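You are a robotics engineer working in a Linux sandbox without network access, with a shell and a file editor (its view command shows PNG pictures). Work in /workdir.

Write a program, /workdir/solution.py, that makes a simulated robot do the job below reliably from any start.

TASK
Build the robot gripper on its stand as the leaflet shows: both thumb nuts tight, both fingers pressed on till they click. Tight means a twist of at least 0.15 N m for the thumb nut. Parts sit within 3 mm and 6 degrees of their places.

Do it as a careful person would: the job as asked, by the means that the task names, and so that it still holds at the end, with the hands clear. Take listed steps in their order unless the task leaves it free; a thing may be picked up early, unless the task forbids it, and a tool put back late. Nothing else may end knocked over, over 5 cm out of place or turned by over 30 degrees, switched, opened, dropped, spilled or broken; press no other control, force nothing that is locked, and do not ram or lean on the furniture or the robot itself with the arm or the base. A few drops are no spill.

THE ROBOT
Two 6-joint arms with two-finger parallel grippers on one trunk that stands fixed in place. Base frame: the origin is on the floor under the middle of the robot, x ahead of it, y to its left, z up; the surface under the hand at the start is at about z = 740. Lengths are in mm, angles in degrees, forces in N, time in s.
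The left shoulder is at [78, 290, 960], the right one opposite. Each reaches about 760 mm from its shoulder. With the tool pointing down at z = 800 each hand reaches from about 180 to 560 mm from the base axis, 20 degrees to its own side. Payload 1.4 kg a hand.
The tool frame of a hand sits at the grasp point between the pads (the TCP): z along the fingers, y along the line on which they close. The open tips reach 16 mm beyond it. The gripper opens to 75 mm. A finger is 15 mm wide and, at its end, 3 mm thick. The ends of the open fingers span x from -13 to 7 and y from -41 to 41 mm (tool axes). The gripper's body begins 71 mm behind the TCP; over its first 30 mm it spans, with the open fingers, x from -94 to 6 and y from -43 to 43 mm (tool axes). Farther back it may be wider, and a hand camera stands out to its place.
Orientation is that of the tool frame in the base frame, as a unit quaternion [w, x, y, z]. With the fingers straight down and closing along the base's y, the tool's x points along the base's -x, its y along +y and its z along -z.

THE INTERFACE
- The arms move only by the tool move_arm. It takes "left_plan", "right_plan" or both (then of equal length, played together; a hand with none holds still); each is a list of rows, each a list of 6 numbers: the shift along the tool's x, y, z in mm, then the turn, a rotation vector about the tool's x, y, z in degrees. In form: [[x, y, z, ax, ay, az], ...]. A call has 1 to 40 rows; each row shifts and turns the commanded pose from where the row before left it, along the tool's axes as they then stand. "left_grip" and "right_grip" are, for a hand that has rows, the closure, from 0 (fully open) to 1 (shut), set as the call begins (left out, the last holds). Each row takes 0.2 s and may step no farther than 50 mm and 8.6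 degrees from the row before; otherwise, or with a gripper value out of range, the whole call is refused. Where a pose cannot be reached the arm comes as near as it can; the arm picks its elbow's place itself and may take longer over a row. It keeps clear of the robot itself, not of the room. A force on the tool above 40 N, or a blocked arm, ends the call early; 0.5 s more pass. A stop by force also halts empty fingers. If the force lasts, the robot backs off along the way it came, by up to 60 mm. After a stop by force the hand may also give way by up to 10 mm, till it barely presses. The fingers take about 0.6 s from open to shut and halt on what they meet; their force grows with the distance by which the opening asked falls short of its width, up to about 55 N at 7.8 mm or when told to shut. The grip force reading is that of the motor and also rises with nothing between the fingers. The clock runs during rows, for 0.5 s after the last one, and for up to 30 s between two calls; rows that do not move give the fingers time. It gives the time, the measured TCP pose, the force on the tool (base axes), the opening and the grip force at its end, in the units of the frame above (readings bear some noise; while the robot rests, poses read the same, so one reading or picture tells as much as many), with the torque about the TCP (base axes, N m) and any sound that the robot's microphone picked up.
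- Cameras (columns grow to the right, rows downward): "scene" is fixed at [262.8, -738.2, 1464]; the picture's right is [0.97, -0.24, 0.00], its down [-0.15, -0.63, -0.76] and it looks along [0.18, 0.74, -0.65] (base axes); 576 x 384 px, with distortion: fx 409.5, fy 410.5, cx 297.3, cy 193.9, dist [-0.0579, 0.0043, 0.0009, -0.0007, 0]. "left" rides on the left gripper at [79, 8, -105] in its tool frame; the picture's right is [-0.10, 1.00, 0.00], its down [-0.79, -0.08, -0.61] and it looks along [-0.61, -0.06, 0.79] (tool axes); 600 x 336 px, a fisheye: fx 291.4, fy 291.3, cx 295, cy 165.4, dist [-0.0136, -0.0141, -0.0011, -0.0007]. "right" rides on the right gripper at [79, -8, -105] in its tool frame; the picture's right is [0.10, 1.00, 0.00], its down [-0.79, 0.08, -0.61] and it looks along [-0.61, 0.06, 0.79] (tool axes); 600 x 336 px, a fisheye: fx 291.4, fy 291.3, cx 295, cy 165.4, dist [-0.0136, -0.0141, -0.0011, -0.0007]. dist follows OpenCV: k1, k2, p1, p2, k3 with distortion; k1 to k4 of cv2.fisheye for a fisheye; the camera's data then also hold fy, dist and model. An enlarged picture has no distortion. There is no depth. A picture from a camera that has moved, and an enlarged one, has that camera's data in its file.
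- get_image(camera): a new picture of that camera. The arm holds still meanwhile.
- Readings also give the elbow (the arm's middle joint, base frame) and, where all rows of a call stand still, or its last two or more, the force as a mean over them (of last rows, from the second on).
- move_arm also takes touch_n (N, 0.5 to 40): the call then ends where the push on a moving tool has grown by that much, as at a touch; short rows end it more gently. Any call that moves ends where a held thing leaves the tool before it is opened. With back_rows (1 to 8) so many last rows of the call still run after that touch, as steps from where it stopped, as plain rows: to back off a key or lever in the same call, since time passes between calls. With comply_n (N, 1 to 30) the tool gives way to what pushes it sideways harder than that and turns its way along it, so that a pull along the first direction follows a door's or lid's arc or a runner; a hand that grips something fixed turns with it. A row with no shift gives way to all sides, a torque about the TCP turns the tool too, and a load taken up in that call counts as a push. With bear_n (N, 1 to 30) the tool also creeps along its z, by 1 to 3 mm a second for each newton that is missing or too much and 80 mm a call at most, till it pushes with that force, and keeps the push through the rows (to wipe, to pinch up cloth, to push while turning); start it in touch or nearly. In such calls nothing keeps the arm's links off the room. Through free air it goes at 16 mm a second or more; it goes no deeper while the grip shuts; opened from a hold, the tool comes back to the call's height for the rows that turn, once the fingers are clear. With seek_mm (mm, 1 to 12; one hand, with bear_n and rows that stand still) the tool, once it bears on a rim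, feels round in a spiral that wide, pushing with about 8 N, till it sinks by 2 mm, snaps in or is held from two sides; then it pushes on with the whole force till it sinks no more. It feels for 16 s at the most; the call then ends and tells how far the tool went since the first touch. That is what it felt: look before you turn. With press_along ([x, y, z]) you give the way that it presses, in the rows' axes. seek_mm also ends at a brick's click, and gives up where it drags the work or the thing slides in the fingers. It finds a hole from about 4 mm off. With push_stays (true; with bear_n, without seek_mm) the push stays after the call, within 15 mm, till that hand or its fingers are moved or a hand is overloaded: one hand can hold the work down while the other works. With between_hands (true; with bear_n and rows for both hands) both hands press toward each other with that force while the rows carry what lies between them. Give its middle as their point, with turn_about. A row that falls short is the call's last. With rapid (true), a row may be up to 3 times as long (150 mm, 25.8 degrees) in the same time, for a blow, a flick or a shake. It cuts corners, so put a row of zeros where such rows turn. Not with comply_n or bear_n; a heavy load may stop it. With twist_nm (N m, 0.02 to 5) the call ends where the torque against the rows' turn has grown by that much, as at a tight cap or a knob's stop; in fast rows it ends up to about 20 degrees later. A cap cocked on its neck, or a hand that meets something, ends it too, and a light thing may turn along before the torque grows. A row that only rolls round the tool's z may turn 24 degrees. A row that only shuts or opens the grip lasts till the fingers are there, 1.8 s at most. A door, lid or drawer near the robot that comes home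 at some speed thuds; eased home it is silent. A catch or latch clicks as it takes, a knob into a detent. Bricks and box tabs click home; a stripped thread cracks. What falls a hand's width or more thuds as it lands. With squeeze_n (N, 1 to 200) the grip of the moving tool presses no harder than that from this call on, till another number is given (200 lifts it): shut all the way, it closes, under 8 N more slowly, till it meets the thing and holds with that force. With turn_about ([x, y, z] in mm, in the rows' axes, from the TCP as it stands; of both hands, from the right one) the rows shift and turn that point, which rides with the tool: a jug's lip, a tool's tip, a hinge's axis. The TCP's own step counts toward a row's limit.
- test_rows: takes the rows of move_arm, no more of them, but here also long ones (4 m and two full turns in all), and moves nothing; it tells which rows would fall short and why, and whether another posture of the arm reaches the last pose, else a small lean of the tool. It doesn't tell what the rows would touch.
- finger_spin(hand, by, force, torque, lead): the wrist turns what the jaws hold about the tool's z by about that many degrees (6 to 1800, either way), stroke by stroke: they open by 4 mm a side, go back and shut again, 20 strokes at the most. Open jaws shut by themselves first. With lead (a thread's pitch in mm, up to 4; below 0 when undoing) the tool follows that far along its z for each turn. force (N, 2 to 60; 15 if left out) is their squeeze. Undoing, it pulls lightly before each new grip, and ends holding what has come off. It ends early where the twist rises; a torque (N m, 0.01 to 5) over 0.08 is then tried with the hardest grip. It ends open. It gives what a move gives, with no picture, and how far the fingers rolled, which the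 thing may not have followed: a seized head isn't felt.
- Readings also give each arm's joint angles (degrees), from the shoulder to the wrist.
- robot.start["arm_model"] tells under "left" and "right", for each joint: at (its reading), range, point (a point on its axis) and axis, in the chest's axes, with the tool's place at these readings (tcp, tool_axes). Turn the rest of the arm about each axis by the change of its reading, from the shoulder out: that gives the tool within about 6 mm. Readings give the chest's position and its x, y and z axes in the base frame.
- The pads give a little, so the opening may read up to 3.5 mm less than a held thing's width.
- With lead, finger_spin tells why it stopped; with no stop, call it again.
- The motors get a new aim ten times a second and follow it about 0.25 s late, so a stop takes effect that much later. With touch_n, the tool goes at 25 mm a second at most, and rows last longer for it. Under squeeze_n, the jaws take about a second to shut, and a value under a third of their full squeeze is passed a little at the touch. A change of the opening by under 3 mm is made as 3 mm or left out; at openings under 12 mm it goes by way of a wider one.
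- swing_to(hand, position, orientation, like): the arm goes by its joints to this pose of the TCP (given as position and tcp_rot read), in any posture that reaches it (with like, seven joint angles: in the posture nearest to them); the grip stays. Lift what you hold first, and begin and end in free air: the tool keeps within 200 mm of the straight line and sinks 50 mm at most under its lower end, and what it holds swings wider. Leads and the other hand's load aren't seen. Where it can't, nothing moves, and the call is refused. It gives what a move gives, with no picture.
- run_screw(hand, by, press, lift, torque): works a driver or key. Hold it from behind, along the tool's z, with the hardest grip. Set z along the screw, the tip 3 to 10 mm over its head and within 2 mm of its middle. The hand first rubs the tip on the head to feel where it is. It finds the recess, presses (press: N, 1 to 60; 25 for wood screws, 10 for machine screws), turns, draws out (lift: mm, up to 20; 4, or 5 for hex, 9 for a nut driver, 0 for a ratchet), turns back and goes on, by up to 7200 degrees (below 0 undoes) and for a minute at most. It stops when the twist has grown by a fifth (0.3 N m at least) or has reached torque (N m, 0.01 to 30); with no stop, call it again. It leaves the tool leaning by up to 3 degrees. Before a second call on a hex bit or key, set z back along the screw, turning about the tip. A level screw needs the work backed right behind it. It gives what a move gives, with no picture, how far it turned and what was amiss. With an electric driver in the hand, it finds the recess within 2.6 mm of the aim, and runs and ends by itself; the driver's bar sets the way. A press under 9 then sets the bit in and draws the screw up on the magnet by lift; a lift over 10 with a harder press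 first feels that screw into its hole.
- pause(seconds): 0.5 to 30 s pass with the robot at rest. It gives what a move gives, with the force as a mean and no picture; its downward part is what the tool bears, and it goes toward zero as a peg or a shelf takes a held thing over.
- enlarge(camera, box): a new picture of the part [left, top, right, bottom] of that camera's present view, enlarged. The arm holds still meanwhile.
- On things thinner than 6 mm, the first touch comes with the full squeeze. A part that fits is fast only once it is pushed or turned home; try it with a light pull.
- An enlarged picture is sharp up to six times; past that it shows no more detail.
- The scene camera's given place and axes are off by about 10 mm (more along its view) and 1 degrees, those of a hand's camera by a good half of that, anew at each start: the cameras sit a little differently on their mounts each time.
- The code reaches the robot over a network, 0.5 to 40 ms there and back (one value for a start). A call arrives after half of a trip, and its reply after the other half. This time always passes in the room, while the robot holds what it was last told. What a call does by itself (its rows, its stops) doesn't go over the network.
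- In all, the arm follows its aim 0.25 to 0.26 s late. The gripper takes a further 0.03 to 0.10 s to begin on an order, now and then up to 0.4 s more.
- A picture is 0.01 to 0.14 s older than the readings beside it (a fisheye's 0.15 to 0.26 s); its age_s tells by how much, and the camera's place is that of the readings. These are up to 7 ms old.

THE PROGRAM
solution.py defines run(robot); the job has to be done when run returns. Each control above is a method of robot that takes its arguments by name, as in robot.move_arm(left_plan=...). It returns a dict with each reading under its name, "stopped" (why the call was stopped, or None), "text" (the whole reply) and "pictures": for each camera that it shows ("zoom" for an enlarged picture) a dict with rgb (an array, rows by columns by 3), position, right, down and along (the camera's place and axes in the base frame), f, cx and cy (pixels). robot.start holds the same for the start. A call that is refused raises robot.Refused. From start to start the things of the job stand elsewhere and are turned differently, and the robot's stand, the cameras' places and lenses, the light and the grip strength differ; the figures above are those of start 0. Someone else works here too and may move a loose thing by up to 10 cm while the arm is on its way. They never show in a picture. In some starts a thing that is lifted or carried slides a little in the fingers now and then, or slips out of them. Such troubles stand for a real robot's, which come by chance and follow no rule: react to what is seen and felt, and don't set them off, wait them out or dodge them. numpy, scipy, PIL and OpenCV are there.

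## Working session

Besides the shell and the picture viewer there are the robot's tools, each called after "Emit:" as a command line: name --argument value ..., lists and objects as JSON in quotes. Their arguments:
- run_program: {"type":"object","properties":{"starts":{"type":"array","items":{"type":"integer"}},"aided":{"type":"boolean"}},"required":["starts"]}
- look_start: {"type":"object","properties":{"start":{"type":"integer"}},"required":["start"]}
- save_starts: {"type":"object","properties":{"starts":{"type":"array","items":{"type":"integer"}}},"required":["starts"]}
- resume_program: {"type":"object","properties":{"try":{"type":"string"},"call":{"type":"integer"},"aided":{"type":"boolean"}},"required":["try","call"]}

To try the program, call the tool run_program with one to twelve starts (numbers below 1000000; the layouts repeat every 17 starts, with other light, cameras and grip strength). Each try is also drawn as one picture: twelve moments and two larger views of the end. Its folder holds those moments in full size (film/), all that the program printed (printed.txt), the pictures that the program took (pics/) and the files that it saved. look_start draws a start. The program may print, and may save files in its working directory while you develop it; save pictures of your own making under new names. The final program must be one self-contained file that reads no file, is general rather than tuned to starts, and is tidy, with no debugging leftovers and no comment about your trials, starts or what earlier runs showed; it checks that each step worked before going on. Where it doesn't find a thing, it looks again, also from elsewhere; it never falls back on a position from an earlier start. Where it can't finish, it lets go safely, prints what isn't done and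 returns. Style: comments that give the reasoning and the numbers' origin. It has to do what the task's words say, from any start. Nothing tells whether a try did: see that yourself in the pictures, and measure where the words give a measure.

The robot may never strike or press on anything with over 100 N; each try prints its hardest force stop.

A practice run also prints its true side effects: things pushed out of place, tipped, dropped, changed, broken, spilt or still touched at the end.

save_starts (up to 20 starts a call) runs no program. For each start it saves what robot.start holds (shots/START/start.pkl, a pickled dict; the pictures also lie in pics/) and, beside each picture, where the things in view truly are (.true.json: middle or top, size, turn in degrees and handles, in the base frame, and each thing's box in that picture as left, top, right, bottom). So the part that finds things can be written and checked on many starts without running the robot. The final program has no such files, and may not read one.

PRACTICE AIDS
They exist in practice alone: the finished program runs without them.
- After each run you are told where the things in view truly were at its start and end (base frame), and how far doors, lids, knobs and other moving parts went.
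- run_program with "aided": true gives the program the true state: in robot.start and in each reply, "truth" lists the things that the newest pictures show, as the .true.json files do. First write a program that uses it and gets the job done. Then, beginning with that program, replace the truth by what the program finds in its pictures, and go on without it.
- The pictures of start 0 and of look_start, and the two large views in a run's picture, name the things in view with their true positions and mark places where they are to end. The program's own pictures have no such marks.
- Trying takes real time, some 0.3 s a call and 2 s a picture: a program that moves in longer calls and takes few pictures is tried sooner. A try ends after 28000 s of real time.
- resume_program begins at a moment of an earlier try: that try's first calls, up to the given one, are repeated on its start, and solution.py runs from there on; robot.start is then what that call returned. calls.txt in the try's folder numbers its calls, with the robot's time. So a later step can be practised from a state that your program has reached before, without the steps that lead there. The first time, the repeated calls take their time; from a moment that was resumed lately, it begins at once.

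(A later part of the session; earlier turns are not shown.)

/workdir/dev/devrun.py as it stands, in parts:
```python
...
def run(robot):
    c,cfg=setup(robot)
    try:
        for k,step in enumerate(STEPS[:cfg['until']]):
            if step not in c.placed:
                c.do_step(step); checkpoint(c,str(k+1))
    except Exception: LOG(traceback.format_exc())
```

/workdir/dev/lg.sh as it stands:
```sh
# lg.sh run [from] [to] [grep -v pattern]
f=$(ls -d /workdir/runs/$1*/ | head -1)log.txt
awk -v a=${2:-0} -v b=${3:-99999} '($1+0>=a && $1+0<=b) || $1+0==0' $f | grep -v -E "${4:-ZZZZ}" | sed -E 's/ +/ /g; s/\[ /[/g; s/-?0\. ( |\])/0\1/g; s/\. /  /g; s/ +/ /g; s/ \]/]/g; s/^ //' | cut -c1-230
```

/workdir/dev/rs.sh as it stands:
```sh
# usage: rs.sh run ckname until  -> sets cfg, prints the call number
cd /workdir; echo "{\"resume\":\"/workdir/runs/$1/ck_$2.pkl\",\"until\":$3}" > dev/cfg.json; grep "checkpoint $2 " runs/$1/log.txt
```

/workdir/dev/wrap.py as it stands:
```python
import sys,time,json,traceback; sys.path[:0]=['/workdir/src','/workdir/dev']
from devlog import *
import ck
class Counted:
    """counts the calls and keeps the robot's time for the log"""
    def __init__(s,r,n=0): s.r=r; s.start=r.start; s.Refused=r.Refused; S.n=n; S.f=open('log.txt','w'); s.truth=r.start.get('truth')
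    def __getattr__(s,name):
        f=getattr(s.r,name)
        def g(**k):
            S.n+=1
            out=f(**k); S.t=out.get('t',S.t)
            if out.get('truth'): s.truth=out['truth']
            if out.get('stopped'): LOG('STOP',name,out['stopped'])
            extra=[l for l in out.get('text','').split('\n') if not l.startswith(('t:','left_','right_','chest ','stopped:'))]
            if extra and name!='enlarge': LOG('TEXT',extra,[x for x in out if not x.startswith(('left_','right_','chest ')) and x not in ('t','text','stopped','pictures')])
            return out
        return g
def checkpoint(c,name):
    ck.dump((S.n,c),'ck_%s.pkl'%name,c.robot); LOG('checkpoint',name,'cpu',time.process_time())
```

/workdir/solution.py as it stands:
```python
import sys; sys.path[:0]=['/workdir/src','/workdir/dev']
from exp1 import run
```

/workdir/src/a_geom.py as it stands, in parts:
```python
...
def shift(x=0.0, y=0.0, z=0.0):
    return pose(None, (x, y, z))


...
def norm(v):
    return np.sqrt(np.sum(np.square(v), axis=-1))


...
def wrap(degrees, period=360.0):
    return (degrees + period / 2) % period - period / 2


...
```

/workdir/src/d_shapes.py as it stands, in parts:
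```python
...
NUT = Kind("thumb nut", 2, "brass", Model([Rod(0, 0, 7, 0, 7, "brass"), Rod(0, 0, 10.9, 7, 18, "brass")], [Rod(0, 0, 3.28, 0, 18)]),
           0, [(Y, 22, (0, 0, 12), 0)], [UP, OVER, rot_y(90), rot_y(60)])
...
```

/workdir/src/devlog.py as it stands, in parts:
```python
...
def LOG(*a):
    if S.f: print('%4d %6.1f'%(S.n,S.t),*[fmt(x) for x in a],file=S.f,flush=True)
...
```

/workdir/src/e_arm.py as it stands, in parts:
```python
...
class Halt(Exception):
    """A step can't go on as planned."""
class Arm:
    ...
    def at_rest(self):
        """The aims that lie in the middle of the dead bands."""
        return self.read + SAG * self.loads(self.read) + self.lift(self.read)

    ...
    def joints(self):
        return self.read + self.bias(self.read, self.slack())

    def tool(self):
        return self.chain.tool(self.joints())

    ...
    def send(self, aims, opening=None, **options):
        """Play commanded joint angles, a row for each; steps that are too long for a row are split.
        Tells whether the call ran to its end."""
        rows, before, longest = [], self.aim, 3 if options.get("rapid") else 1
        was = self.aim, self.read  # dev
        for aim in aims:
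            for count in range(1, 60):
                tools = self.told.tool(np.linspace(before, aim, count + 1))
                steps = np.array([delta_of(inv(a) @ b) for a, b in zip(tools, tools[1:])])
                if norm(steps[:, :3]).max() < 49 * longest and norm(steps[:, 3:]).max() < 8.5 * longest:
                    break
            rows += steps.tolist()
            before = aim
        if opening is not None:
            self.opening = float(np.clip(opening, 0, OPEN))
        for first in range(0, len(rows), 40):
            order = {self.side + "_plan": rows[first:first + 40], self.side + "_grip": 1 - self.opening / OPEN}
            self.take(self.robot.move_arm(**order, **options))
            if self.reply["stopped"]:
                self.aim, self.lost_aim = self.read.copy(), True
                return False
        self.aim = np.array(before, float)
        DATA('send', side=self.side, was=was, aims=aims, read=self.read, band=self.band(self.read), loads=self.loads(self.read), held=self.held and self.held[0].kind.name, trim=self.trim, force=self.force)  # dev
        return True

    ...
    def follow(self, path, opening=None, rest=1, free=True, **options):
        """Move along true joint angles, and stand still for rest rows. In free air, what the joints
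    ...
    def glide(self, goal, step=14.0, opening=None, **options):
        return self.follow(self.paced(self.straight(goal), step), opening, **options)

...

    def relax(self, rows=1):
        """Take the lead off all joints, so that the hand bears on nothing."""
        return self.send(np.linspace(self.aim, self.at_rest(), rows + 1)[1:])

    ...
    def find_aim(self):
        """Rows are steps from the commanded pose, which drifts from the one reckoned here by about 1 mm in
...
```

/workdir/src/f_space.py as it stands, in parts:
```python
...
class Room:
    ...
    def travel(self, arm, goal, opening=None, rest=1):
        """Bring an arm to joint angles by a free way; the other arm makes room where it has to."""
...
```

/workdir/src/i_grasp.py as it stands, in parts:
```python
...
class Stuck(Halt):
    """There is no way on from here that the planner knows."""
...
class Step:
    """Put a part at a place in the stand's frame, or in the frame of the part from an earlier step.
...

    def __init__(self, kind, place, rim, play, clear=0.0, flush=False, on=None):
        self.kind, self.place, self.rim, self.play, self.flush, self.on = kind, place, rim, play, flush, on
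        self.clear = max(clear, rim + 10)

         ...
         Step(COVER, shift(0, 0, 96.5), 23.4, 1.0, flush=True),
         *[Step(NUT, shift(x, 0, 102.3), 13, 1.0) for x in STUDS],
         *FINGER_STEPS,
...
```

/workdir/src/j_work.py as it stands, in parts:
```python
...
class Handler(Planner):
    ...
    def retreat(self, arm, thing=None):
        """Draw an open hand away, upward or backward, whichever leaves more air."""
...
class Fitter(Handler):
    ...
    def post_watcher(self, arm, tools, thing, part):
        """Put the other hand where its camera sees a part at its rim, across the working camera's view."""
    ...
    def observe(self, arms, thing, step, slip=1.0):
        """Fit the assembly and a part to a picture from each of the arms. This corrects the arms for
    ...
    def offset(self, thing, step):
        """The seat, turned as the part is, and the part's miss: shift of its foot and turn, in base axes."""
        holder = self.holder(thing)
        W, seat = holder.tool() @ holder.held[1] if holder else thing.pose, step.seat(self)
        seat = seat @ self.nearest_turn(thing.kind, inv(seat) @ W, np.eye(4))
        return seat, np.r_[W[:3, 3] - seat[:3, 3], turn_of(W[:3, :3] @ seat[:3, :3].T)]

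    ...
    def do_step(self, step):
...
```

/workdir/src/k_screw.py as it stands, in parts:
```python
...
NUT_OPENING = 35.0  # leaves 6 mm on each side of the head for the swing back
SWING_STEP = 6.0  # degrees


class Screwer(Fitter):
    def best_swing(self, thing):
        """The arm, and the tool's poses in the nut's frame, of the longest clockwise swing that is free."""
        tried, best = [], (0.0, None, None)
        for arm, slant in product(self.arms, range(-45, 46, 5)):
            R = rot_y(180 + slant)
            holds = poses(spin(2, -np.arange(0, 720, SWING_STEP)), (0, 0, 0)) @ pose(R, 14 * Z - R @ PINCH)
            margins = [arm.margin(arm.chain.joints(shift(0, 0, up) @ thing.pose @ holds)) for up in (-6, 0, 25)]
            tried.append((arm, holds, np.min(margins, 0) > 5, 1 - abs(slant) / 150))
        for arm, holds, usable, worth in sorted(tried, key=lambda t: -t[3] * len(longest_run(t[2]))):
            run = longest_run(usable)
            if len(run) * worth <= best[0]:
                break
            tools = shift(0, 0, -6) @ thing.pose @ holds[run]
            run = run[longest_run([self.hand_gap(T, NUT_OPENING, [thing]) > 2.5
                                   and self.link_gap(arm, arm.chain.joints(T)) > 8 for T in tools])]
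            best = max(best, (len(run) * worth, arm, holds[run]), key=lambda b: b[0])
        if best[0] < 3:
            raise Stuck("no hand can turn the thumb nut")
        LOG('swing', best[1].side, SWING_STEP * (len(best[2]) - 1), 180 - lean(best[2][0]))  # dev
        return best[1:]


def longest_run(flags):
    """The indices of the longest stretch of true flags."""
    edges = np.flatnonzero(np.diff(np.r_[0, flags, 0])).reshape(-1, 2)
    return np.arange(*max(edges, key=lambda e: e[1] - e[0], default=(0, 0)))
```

```bash
cd /workdir && sh dev/lg.sh 033 0 9999 "nudge|observe"
```

```text
472 0.0 swing right 234.00 0.00
473 617.6 TEXT [right joints allow a turn about the tool's z of: [0.0, -240.0]] [right joints allow a turn about the tool's z of]
473 617.6 turned True 21.30 9.30 [-0.04 -0.03 0.09] [6.5 3.6 0.1] [-0.82 0.17 1.57 -0.42 -0.68 -0.95] [0.15 -1.46 0.57 -0.38 -0.01 1.22]
474 622.2 TEXT [right joints allow a turn about the tool's z of: [240.0, 0.0]] [right joints allow a turn about the tool's z of]
474 622.2 back 35.40 [-1.47 -0.02 0.38 0.1 -0.25 1.09]
475 626.5 TEXT [right joints allow a turn about the tool's z of: [0.0, -240.0]] [right joints allow a turn about the tool's z of]
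475 626.5 turned True 21.00 11.20 [0.03 -0.1 0.09] [5.2 1.3 -0.1] [-0.64 0.06 1.4 -0.26 -0.85 -0.83] [0.11 -1.6 0.85 -0.73 -0.09 1.02]
476 630.9 TEXT [right joints allow a turn about the tool's z of: [240.0, 0.0]] [right joints allow a turn about the tool's z of]
476 630.9 back 34.90 [-2.02 0.36 0.52 0.07 -0.19 1.03]
477 635.2 TEXT [right joints allow a turn about the tool's z of: [0.0, -240.0]] [right joints allow a turn about the tool's z of]
477 635.2 turned True 21.10 15.40 [-0.07 -0.12 0.1] [6 1.5 0] [-2.25 0.3 -0.01 -0.46 -0.79 -0.9] [0.24 -1.25 0.63 -0.65 -0.11 1.32]
478 639.6 TEXT [right joints allow a turn about the tool's z of: [240.0, 0.0]] [right joints allow a turn about the tool's z of]
478 639.6 back 35.00 [-2.28 -0.39 1.53 -0.06 -0.37 0.8]
481 640.4 height [0.23 -0.2 4.32 -0.03 0.15 0]
482 645.5 TEXT [right joints allow a turn about the tool's z of: [0.0, -240.0]] [right joints allow a turn about the tool's z of]
482 645.5 turned True 20.80 14.50 [-0.02 -0.14 0.06] [5.4 2.5 -0.8] [0.31 -0.66 1.43 -0.47 -0.51 -1.21] [0.07 -1.33 0.38 -0.21 0.1 1.34]
483 649.9 TEXT [right joints allow a turn about the tool's z of: [240.0, 0.0]] [right joints allow a turn about the tool's z of]
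483 649.9 back 34.70 [-1.86 0.24 0.09 0.04 -0.38 1.04]
484 654.2 TEXT [right joints allow a turn about the tool's z of: [0.0, -240.0]] [right joints allow a turn about the tool's z of]
484 654.2 turned True 20.80 14.40 [0 -0.13 0.09] [5 2.7 -0.2] [0.56 -0.55 0.79 -0.3 -0.26 -1.14] [0.13 -1.39 0.57 -0.39 0.34 1.37]
485 658.8 TEXT [right joints allow a turn about the tool's z of: [240.0, 0.0]] [right joints allow a turn about the tool's z of]
485 658.8 back 34.70 [-1.74 -0.68 -0.03 0.18 -0.34 0.37]
486 663.1 TEXT [right joints allow a turn about the tool's z of: [0.0, -240.0]] [right joints allow a turn about the tool's z of]
486 663.1 turned True 20.80 15.00 [0 -0.11 0.04] [3.3 0.9 -1.1] [1.31 -1.05 1.1 -0.43 -0.51 -1.17] [-0.02 -1.34 0.47 -0.32 0.11 1.15]
487 667.0 TEXT [right joints allow a turn about the tool's z of: [240.0, 0.0]] [right joints allow a turn about the tool's z of]
487 667.0 back 34.70 [-2.48 0.58 0.1 0.08 -0.35 0.89]
490 667.8 height [0.2 -0.18 2.59 -0.14 0.19 0]
491 672.5 TEXT [right joints allow a turn about the tool's z of: [0.0, -240.0]] [right joints allow a turn about the tool's z of]
491 672.5 turned True 20.80 14.70 [0.02 -0.14 0.09] [5.3 1.6 1.2] [-0.55 -0.31 -0.09 -0.36 -0.58 -1.06] [0.15 -1.31 0.72 -0.68 0.09 1.31]
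492 676.9 TEXT [right joints allow a turn about the tool's z of: [240.0, 0.0]] [right joints allow a turn about the tool's z of]
492 676.9 back 34.70 [-2.16 0.61 0.3 -0.01 -0.26 1.02]
493 681.2 TEXT [right joints allow a turn about the tool's z of: [0.0, -240.0]] [right joints allow a turn about the tool's z of]
493 681.2 turned True 21.00 14.50 [0.05 -0.12 0.09] [5.1 1.6 -1.1] [-0.29 -0.37 -0.08 -0.18 -0.69 -0.91] [0.11 -1.48 0.99 -1.01 0.06 1.12]
494 685.6 TEXT [right joints allow a turn about the tool's z of: [240.0, 0.0]] [right joints allow a turn about the tool's z of]
494 685.6 back 34.90 [-1.09 1.12 -0.35 -0.03 -0.16 1.23]
495 689.9 TEXT [right joints allow a turn about the tool's z of: [0.0, -240.0]] [right joints allow a turn about the tool's z of]
495 689.9 turned True 21.10 14.30 [-0.04 -0.1 0.07] [3.9 0.9 -1.2] [-0.2 -0.39 1.89 -0.5 -0.6 -1.01] [0.09 -1.36 0.33 -0.15 0.02 1.18]
496 694.3 TEXT [right joints allow a turn about the tool's z of: [240.0, 0.0]] [right joints allow a turn about the tool's z of]
496 694.3 back 35.00 [-1.58 0.23 -0.23 -0.21 -0.23 1.03]
499 695.0 height [0.17 -0.13 0.89 -0.06 0.28 0]
500 699.7 TEXT [right joints allow a turn about the tool's z of: [0.0, -240.0]] [right joints allow a turn about the tool's z of]
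500 699.7 turned True 21.10 15.00 [0 -0.11 0.08] [4.9 2.3 0.3] [0.13 -0.55 1.49 -0.15 -0.39 -1.07] [0.15 -1.55 0.67 -0.52 0.3 1.33]
501 704.0 TEXT [right joints allow a turn about the tool's z of: [240.0, 0.0]] [right joints allow a turn about the tool's z of]
501 704.0 back 35.20 [-1.65 0.33 0.38 0.02 -0.41 1.05]
504 704.8 height [0.21 -0.17 0.34 -0.18 0.22 0]
504 704.8 checkpoint s10 cpu 3.23
505 709.4 TEXT [right joints allow a turn about the tool's z of: [0.0, -240.0]] [right joints allow a turn about the tool's z of]
505 709.4 turned True 21.10 14.00 [-0.07 0.06 0.16] [6.2 1.9 0.1] [-1.67 -0.5 0.98 -0.24 -0.85 -1.21] [0.18 -1.45 0.73 -0.77 -0.09 1.53]
506 713.8 TEXT [right joints allow a turn about the tool's z of: [240.0, 0.0]] [right joints allow a turn about the tool's z of]
506 713.8 back 35.20 [-1.43 1.19 0.1 -0.08 -0.44 0.88]
509 714.5 height [0.19 -0.13 0.06 -0.15 0.34 0]
509 714.5 checkpoint s11 cpu 3.65
510 719.3 TEXT [right joints allow a turn about the tool's z of: [0.0, -240.0]] [right joints allow a turn about the tool's z of]
510 719.3 turned True 20.80 54.00 [-0.11 0.19 0.33] [6.4 1.3 0.5] [0.39 -0.48 0.42 -0.92 -0.95 -2.39] [-0.04 -1.23 0.54 -0.22 -0.37 2.33]
511 723.6 TEXT [right joints allow a turn about the tool's z of: [240.0, 0.0]] [right joints allow a turn about the tool's z of]
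511 723.6 back 34.70 [-0.73 0.47 0.45 0.06 -0.34 1.1]
514 724.4 height [0.18 -0.14 0.07 -0.22 0.26 0]
514 724.4 checkpoint s12 cpu 3.97
515 729.0 TEXT [right joints allow a turn about the tool's z of: [0.0, -240.0]] [right joints allow a turn about the tool's z of]
515 729.0 turned True 20.80 53.70 [-0.09 0.14 0.3] [5.6 2.6 -0.4] [-1.03 0.11 0.53 -0.47 -0.89 -2.56] [0.15 -1.59 1.07 -0.75 -0.19 2.83]
516 730.4 TEXT [right hand out of reach, approached as far as the arm can: row 1 (row 1: the arm can't take that pose from this posture; short by 0.0 mm and 3.0 degrees) right joints allow a turn about the tool's z of: [0.0, -230.
516 730.4 back 34.70 [2.4 1.92 0.9 -1.44 -0.15 -128.14]
516 730.4 checkpoint down cpu 4.00
```

```bash
cd /workdir && python - <<'E'
p='src/k_screw.py'; s=open(p).read()
s=s.replace('''SWING_STEP = 6.0  # degrees
''','''SWING_STEP = 6.0  # degrees
PITCH = 1.0  # mm a turn
TIGHT = 0.15  # N m, as the task asks
''')
s=s.replace('''        return best[1:]

''','''        return best[1:]

    def stroke(self, arm, tools, squeeze, stride):
        """Grip at the first of some tool poses, swing through them, and let go. Gives the twist at the end."""
        path = arm.chain.joints(tools[::-stride][::-1])
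        arm.follow(np.vstack([np.tile(path[0], (4, 1)), path[1:]]), 0, rest=2, free=False, squeeze_n=squeeze, rapid=True)
        twist, gripped = arm.moment[2], arm.width > 17
        LOG('  stroke', squeeze, arm.width, twist, arm.aim - arm.read)  # dev
        arm.relax(opening=NUT_OPENING)
        if arm.lost_aim or not gripped:
            raise Halt("the %s hand lost the thumb nut" % arm.side)
        return twist

    def tighten(self, step):
        """Run a nut down with a light grip. Then turn it with the hardest one until the jaws slip on
        its knurl, which they do at about 0.24 N m: well over what is asked, and no harm to the thread."""
        thing = self.placed[step]
        arm, holds = self.best_swing(thing)
        holds = holds[(len(holds) - 1) % 3:]
        seat = step.seat(self)
        cameras = [arm] + self.post_watcher(arm, thing.pose @ holds[::3], thing, thing.pose)
        self.travel(arm, arm.chain.joints(shift(0, 0, 25) @ thing.pose @ holds[0]), NUT_OPENING, rest=0)
        descent = PITCH * SWING_STEP * (len(holds) - 1) / 360
        free, stalls, firm, expected = [], 0, 0, np.inf
        while firm < 2:
            arm.find_aim()
            self.observe(cameras, thing, step, 0.4)
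            height = self.offset(thing, step)[1][2] + step.thread
            LOG(' nut at', height, expected)  # dev
            stalls += height > expected + 0.5 or height < 0.4
            if stalls > 6:
                raise Stuck("a thumb nut won't get tight")
            down = height < 0.4 and len(free) > 0
            for _ in range(1 if down else int(np.clip(height / descent + 0.6, 1, 2.2 / descent))):
                thing.pose = seat @ shift(0, 0, max(height, 0) - step.thread)
                tools = thing.pose @ (holds[-16:] if down else holds)
                self.swing_back(arm, thing.pose @ holds, len(holds) - len(tools))
                twist = self.stroke(arm, tools, 200 if down or stalls > 1 else 22, 1 if down else 3)
                # The reading includes the joints' friction, which the free strokes show on its own.
                if down:
                    firm += twist - np.median(free) > TIGHT
                else:
                    free.append(twist)
                    expected = height = height - descent
        thing.pose, thing.tight = seat @ shift(0, 0, -step.thread), True
        self.retreat(arm)

    def swing_back(self, arm, tools, first):
        """Bring the open hand to one of the poses of a swing, by way of those in between."""
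        now = norm((tools[:, :3, :3] - arm.tool()[:3, :3]).reshape(-1, 9)).argmin()
        if now > first + 3:
            arm.follow(arm.chain.joints(tools[first:now - 2][::3][::-1]), free=False, rapid=True)
        else:
            arm.glide(tools[first], 9)

''')
open(p,'w').write(s)
p='src/e_arm.py'; s=open(p).read()
s=s.replace('''            if self.reply["stopped"]:
                self.aim, self.lost_aim''','''            if self.reply["stopped"] or "out of reach" in self.reply["text"]:
                self.aim, self.lost_aim''')
s=s.replace('''    def relax(self, rows=1):
        """Take the lead off all joints, so that the hand bears on nothing."""
        return self.send(np.linspace(self.aim, self.at_rest(), rows + 1)[1:])''','''    def relax(self, rows=1, opening=None):
        """Take the lead off all joints, so that the hand bears on nothing."""
        return self.send(np.linspace(self.aim, self.at_rest(), rows + 1)[1:], opening)''')
open(p,'w').write(s)
p='src/i_grasp.py'; s=open(p).read()
s=s.replace("def __init__(self, kind, place, rim, play, clear=0.0, flush=False, on=None):","def __init__(self, kind, place, rim, play, clear=0.0, flush=False, on=None, thread=0.0):")
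s=s.replace("        self.clear = max(clear, rim + 10)","        self.clear, self.thread = max(clear, rim + 10), thread")
s=s.replace("Step(NUT, shift(x, 0, 102.3), 13, 1.0)","Step(NUT, shift(x, 0, 108.3), 7, 1.0, thread=6.0)")
open(p,'w').write(s)
s=open('dev/wrap.py').read()
s=s.replace("'chest ','stopped:'))]","'chest ','stopped:','left joints allow','right joints allow'))]").replace(",[x for x in out if not x.startswith(('left_','right_','chest ')) and x not in ('t','text','stopped','pictures')]","")
open('dev/wrap.py','w').write(s)
s=open('dev/devrun.py').read()
s=s.replace("c.do_step(step); checkpoint","c.do_step(step)\n                if step.thread: c.tighten(step)\n                checkpoint")
open('dev/devrun.py','w').write(s)
E
sed -i 's/from exp1/from devrun/' solution.py; sh dev/rs.sh 028_start25 9 11
```

```text
 437  544.7 checkpoint 9 cpu 11.73
```

Emit:
resume_program --try "028_start25" --call 437

```text
start 25: the program ran to its end; ended at 619 s after 44 calls; force stops 0; side effects: none; picture: runs/034_start25/film.png
truly, at the start (base frame, mm): gear motor middle [534.0, -172.0, 769.0], turned -170.0 degrees; driver board middle [439.0, 147.0, 764.0], turned -88.0 degrees; capacitor middle [504.0, -28.0, 755.0], turned -115.0 degrees; gripper shell middle [441.0, 347.0, 763.0], turned -47.0 degrees; guide deck middle [308.0, 395.0, 748.0], turned -96.0 degrees; brass pinion middle [536.0, 126.0, 750.0], turned 58.0 degrees; slotted cover middle [602.0, -343.0, 761.0], turned -121.0 degrees; toothed rack middle [203.0, 375.0, 757.0], turned 107.0 degrees; finger pad middle [210.0, -438.0, 753.0], turned -43.0 degrees; toothed rack middle [386.0, 102.0, 757.0], turned -90.0 degrees; finger pad middle [427.0, -443.0, 753.0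], turned 40.0 degrees; camera mast middle [441.0, 97.0, 776.0], turned -88.0 degrees; wrist camera middle [276.0, -363.0, 752.0], turned 160.0 degrees; thumb nut middle [266.0, -202.0, 749.0], turned -112.0 degrees; gripper finger middle [241.0, 4.0, 748.0], turned 53.0 degrees; thumb nut middle [444.0, -137.0, 749.0], turned -41.0 degrees
truly, at the end (base frame, mm): gripper shell middle [415.0, -45.0, 799.0], turned -90.0 degrees; guide deck middle [414.0, -44.0, 830.0], turned 90.0 degrees; brass pinion middle [414.0, -45.0, 838.0], turned 39.0 degrees; slotted cover middle [415.0, -45.0, 842.0], turned -90.0 degrees; toothed rack middle [432.0, -61.0, 845.0], turned 90.0 degrees; finger pad middle [210.0, -438.0, 753.0], turned -43.0 degrees; toothed rack middle [396.0, -29.0, 845.0], turned -90.0 degrees; finger pad middle [427.0, -443.0, 753.0], turned 40.0 degrees; camera mast middle [441.0, 97.0, 776.0], turned -87.0 degrees; wrist camera middle [276.0, -363.0, 752.0], turned 160.0 degrees; thumb nut middle [266.0, -202.0, 749.0], turned -112.0 degrees; gripper finger middle [241.0, 4.0, 748.0], turned 53.0 degrees; thumb nut middle [415.0, 16.0, 859.0], turned -163.0 degrees; gripper finger middle [368.0, -230.0, 748.0], turned -69.0 degrees; board holder middle [440.0, 123.0, 749.0], turned -87.0 degrees; gripper leaflet middle [701.0, 20.0, 873.0], turned -87.0 degrees
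```

```bash
cd /workdir && sh dev/lg.sh 034 0 9999 "nudge|observe|gate"
```

```text
437 0.0 plan thumb nut@[443, -136, 747]/0.83 4.83 [[r [443 -136.] 22 30 2.23] [r seat 22 30 2.60]]
441 560.0 hover 0.39 [1.57 -1.02 1.21 0.08 -0.1 0]
443 562.2 at grip 0.34 [-0.47 -2.75 2.62 0.49 -0.11 0.28]
445 563.5 at grip 0.38 [-2.72 -0.84 0.22 0.37 -0.06 0.21]
447 567.4 shut 20.50 22.00 31.20
449 569.1 in hand 0.33 [-0.14 -0.05 -0.5 -0.42 -6 -0.29] 20.50
449 569.1 plan thumb nut@[445, -137, 747]/0.83 3.26 [[r seat 22 36 3.26]]
450 574.0 watcher True 3840 31 298.90 0.65 0.28
466 598.5 dip to -2.00 [0.03 -0.13 0.54 -0.33 -0.41 0] [3.2 6.9 -0.5]
468 598.5 down [0.21 -0.15 -0.01 0.25 0.05 0]
473 602.7 SEATED thumb nut [0.27 -0.05 0.05 0.52 0.11 0]
473 602.7 swing left 222.00 5.00
474 608.1 watcher True 3676 94 365.15 0.70 0.73
478 614.6 nut at 6.11 inf
479 616.2 TEXT [left hand out of reach, approached as far as the arm can: row 2 (row 2: joint 6 at its end (1 is at the shoulder); short by 8.0 mm and 14.0 degrees)]
480 617.5 TEXT [left hand out of reach, approached as far as the arm can: row 1 (row 1: joint 6 at its end (1 is at the shoulder); short by 8.0 mm and 15.0 degrees)]
480 617.5 stroke 22 21.00 -0.07 [0 0 0 0 0 0.]
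481 618.8 Traceback (most recent call last):
File "/workdir/dev/devrun.py", line 31, in run
if step.thread: c.tighten(step)
~~~~~~~~~^^^^^^
File "/workdir/src/k_screw.py", line 72, in tighten
twist = self.stroke(arm, tools, 200 if down or stalls > 1 else 22, 1 if down else 3)
File "/workdir/src/k_screw.py", line 45, in stroke
raise Halt("the %s hand lost the thumb nut" % arm.side)
e_arm.Halt: the left hand lost the thumb nut
```

```bash
cd /workdir; wc -l src/*.py; cat src/k_screw.py; cat dev/devrun.py; cat dev/cfg.json
```

```text
   274 src/a_geom.py
   204 src/b_fit.py
   107 src/c_chain.py
   175 src/d_shapes.py
    18 src/devlog.py
   279 src/e_arm.py
   234 src/f_space.py
   182 src/g_look.py
   282 src/h_find.py
   268 src/i_grasp.py
   361 src/j_work.py
    94 src/k_screw.py
  2478 total
from j_work import *


# ----------------------------------------------------------------------------------------------
# Running a thumb nut down. Most studs lie beyond the reach of an upright hand, so the hand leans
# and swings round the stud, stroke by stroke.
# ----------------------------------------------------------------------------------------------

NUT_OPENING = 35.0  # leaves 6 mm on each side of the head for the swing back
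SWING_STEP = 6.0  # degrees
PITCH = 1.0  # mm a turn
TIGHT = 0.15  # N m, as the task asks


class Screwer(Fitter):
    def best_swing(self, thing):
        """The arm, and the tool's poses in the nut's frame, of the longest clockwise swing that is free."""
        tried, best = [], (0.0, None, None)
        for arm, slant in product(self.arms, range(-45, 46, 5)):
            R = rot_y(180 + slant)
            holds = poses(spin(2, -np.arange(0, 720, SWING_STEP)), (0, 0, 0)) @ pose(R, 14 * Z - R @ PINCH)
            margins = [arm.margin(arm.chain.joints(shift(0, 0, up) @ thing.pose @ holds)) for up in (-6, 0, 25)]
            tried.append((arm, holds, np.min(margins, 0) > 5, 1 - abs(slant) / 150))
        for arm, holds, usable, worth in sorted(tried, key=lambda t: -t[3] * len(longest_run(t[2]))):
            run = longest_run(usable)
            if len(run) * worth <= best[0]:
                break
            tools = shift(0, 0, -6) @ thing.pose @ holds[run]
            run = run[longest_run([self.hand_gap(T, NUT_OPENING, [thing]) > 2.5
                                   and self.link_gap(arm, arm.chain.joints(T)) > 8 for T in tools])]
            best = max(best, (len(run) * worth, arm, holds[run]), key=lambda b: b[0])
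        if best[0] < 3:
            raise Stuck("no hand can turn the thumb nut")
        LOG('swing', best[1].side, SWING_STEP * (len(best[2]) - 1), 180 - lean(best[2][0]))  # dev
        return best[1:]

    def stroke(self, arm, tools, squeeze, stride):
        """Grip at the first of some tool poses, swing through them, and let go. Gives the twist at the end."""
        path = arm.chain.joints(tools[::-stride][::-1])
        arm.follow(np.vstack([np.tile(path[0], (4, 1)), path[1:]]), 0, rest=2, free=False, squeeze_n=squeeze, rapid=True)
        twist, gripped = arm.moment[2], arm.width > 17
        LOG('  stroke', squeeze, arm.width, twist, arm.aim - arm.read)  # dev
        arm.relax(opening=NUT_OPENING)
        if arm.lost_aim or not gripped:
            raise Halt("the %s hand lost the thumb nut" % arm.side)
        return twist

    def tighten(self, step):
        """Run a nut down with a light grip. Then turn it with the hardest one until the jaws slip on
        its knurl, which they do at about 0.24 N m: well over what is asked, and no harm to the thread."""
        thing = self.placed[step]
        arm, holds = self.best_swing(thing)
        holds = holds[(len(holds) - 1) % 3:]
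        seat = step.seat(self)
        cameras = [arm] + self.post_watcher(arm, thing.pose @ holds[::3], thing, thing.pose)
        self.travel(arm, arm.chain.joints(shift(0, 0, 25) @ thing.pose @ holds[0]), NUT_OPENING, rest=0)
        descent = PITCH * SWING_STEP * (len(holds) - 1) / 360
        free, stalls, firm, expected = [], 0, 0, np.inf
        while firm < 2:
            arm.find_aim()
            self.observe(cameras, thing, step, 0.4)
            height = self.offset(thing, step)[1][2] + step.thread
            LOG(' nut at', height, expected)  # dev
            stalls += height > expected + 0.5 or height < 0.4
            if stalls > 6:
                raise Stuck("a thumb nut won't get tight")
            down = height < 0.4 and len(free) > 0
            for _ in range(1 if down else int(np.clip(height / descent + 0.6, 1, 2.2 / descent))):
                thing.pose = seat @ shift(0, 0, max(height, 0) - step.thread)
                tools = thing.pose @ (holds[-16:] if down else holds)
                self.swing_back(arm, thing.pose @ holds, len(holds) - len(tools))
                twist = self.stroke(arm, tools, 200 if down or stalls > 1 else 22, 1 if down else 3)
                # The reading includes the joints' friction, which the free strokes show on its own.
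                if down:
                    firm += twist - np.median(free) > TIGHT
                else:
                    free.append(twist)
                    expected = height = height - descent
        thing.pose, thing.tight = seat @ shift(0, 0, -step.thread), True
        self.retreat(arm)

    def swing_back(self, arm, tools, first):
        """Bring the open hand to one of the poses of a swing, by way of those in between."""
        now = norm((tools[:, :3, :3] - arm.tool()[:3, :3]).reshape(-1, 9)).argmin()
        if now > first + 3:
            arm.follow(arm.chain.joints(tools[first:now - 2][::3][::-1]), free=False, rapid=True)
        else:
            arm.glide(tools[first], 9)


def longest_run(flags):
    """The indices of the longest stretch of true flags."""
    edges = np.flatnonzero(np.diff(np.r_[0, flags, 0])).reshape(-1, 2)
    return np.arange(*max(edges, key=lambda e: e[1] - e[0], default=(0, 0)))
from wrap import *
from k_screw import *
import json
def snap(c):
    c.table=c.stand.pose[2,3]-FEET
    for t in c.things[1:]:
        rests=[shift(0,0,18)] if t.kind is COVER else [shift(0,0,5.7)] if t.kind in (BOARD,MAST) else t.kind.rests if t.kind else [np.eye(4)]
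        r=max(rests,key=lambda r:r[2,:3]@t.pose[2,:3]); W=pose(rot_z(heading(t.pose@inv(r))))@r
        t.pose=shift(*(t.middle()-apply(W,t.model.middle))[:2],c.table)@W
def setup(robot):
    cfg=json.load(open('/workdir/dev/cfg.json'))
    r=Counted(robot)
    if cfg.get('resume'):
        S.n,c=ck.load(cfg['resume'],r)
        c.__class__=Screwer
        for k,v in dict(placed={},shunned=[]).items(): c.__dict__.setdefault(k,v)
        c.placed={STEPS[k] if isinstance(k,int) else k:v for k,v in c.placed.items()}
        if 'found' in cfg['resume']: snap(c)
        for a in c.arms: a.__dict__.setdefault('fixed',False); a.__dict__.setdefault('span',0); a.__dict__.setdefault('kick',np.tile([0.12,0,0,-0.1,-0.05,0],(2,1)))
    else:
        c=Screwer(r)
        for a in c.arms: a.find_aim()
        c.find_all(); checkpoint(c,'found')
    return c,cfg
def run(robot):
    c,cfg=setup(robot)
    try:
        for k,step in enumerate(STEPS[:cfg['until']]):
            if step not in c.placed:
                c.do_step(step)
                if step.thread: c.tighten(step)
                checkpoint(c,str(k+1))
    except Exception: LOG(traceback.format_exc())
{"resume":"/workdir/runs/028_start25/ck_9.pkl","until":11}
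```

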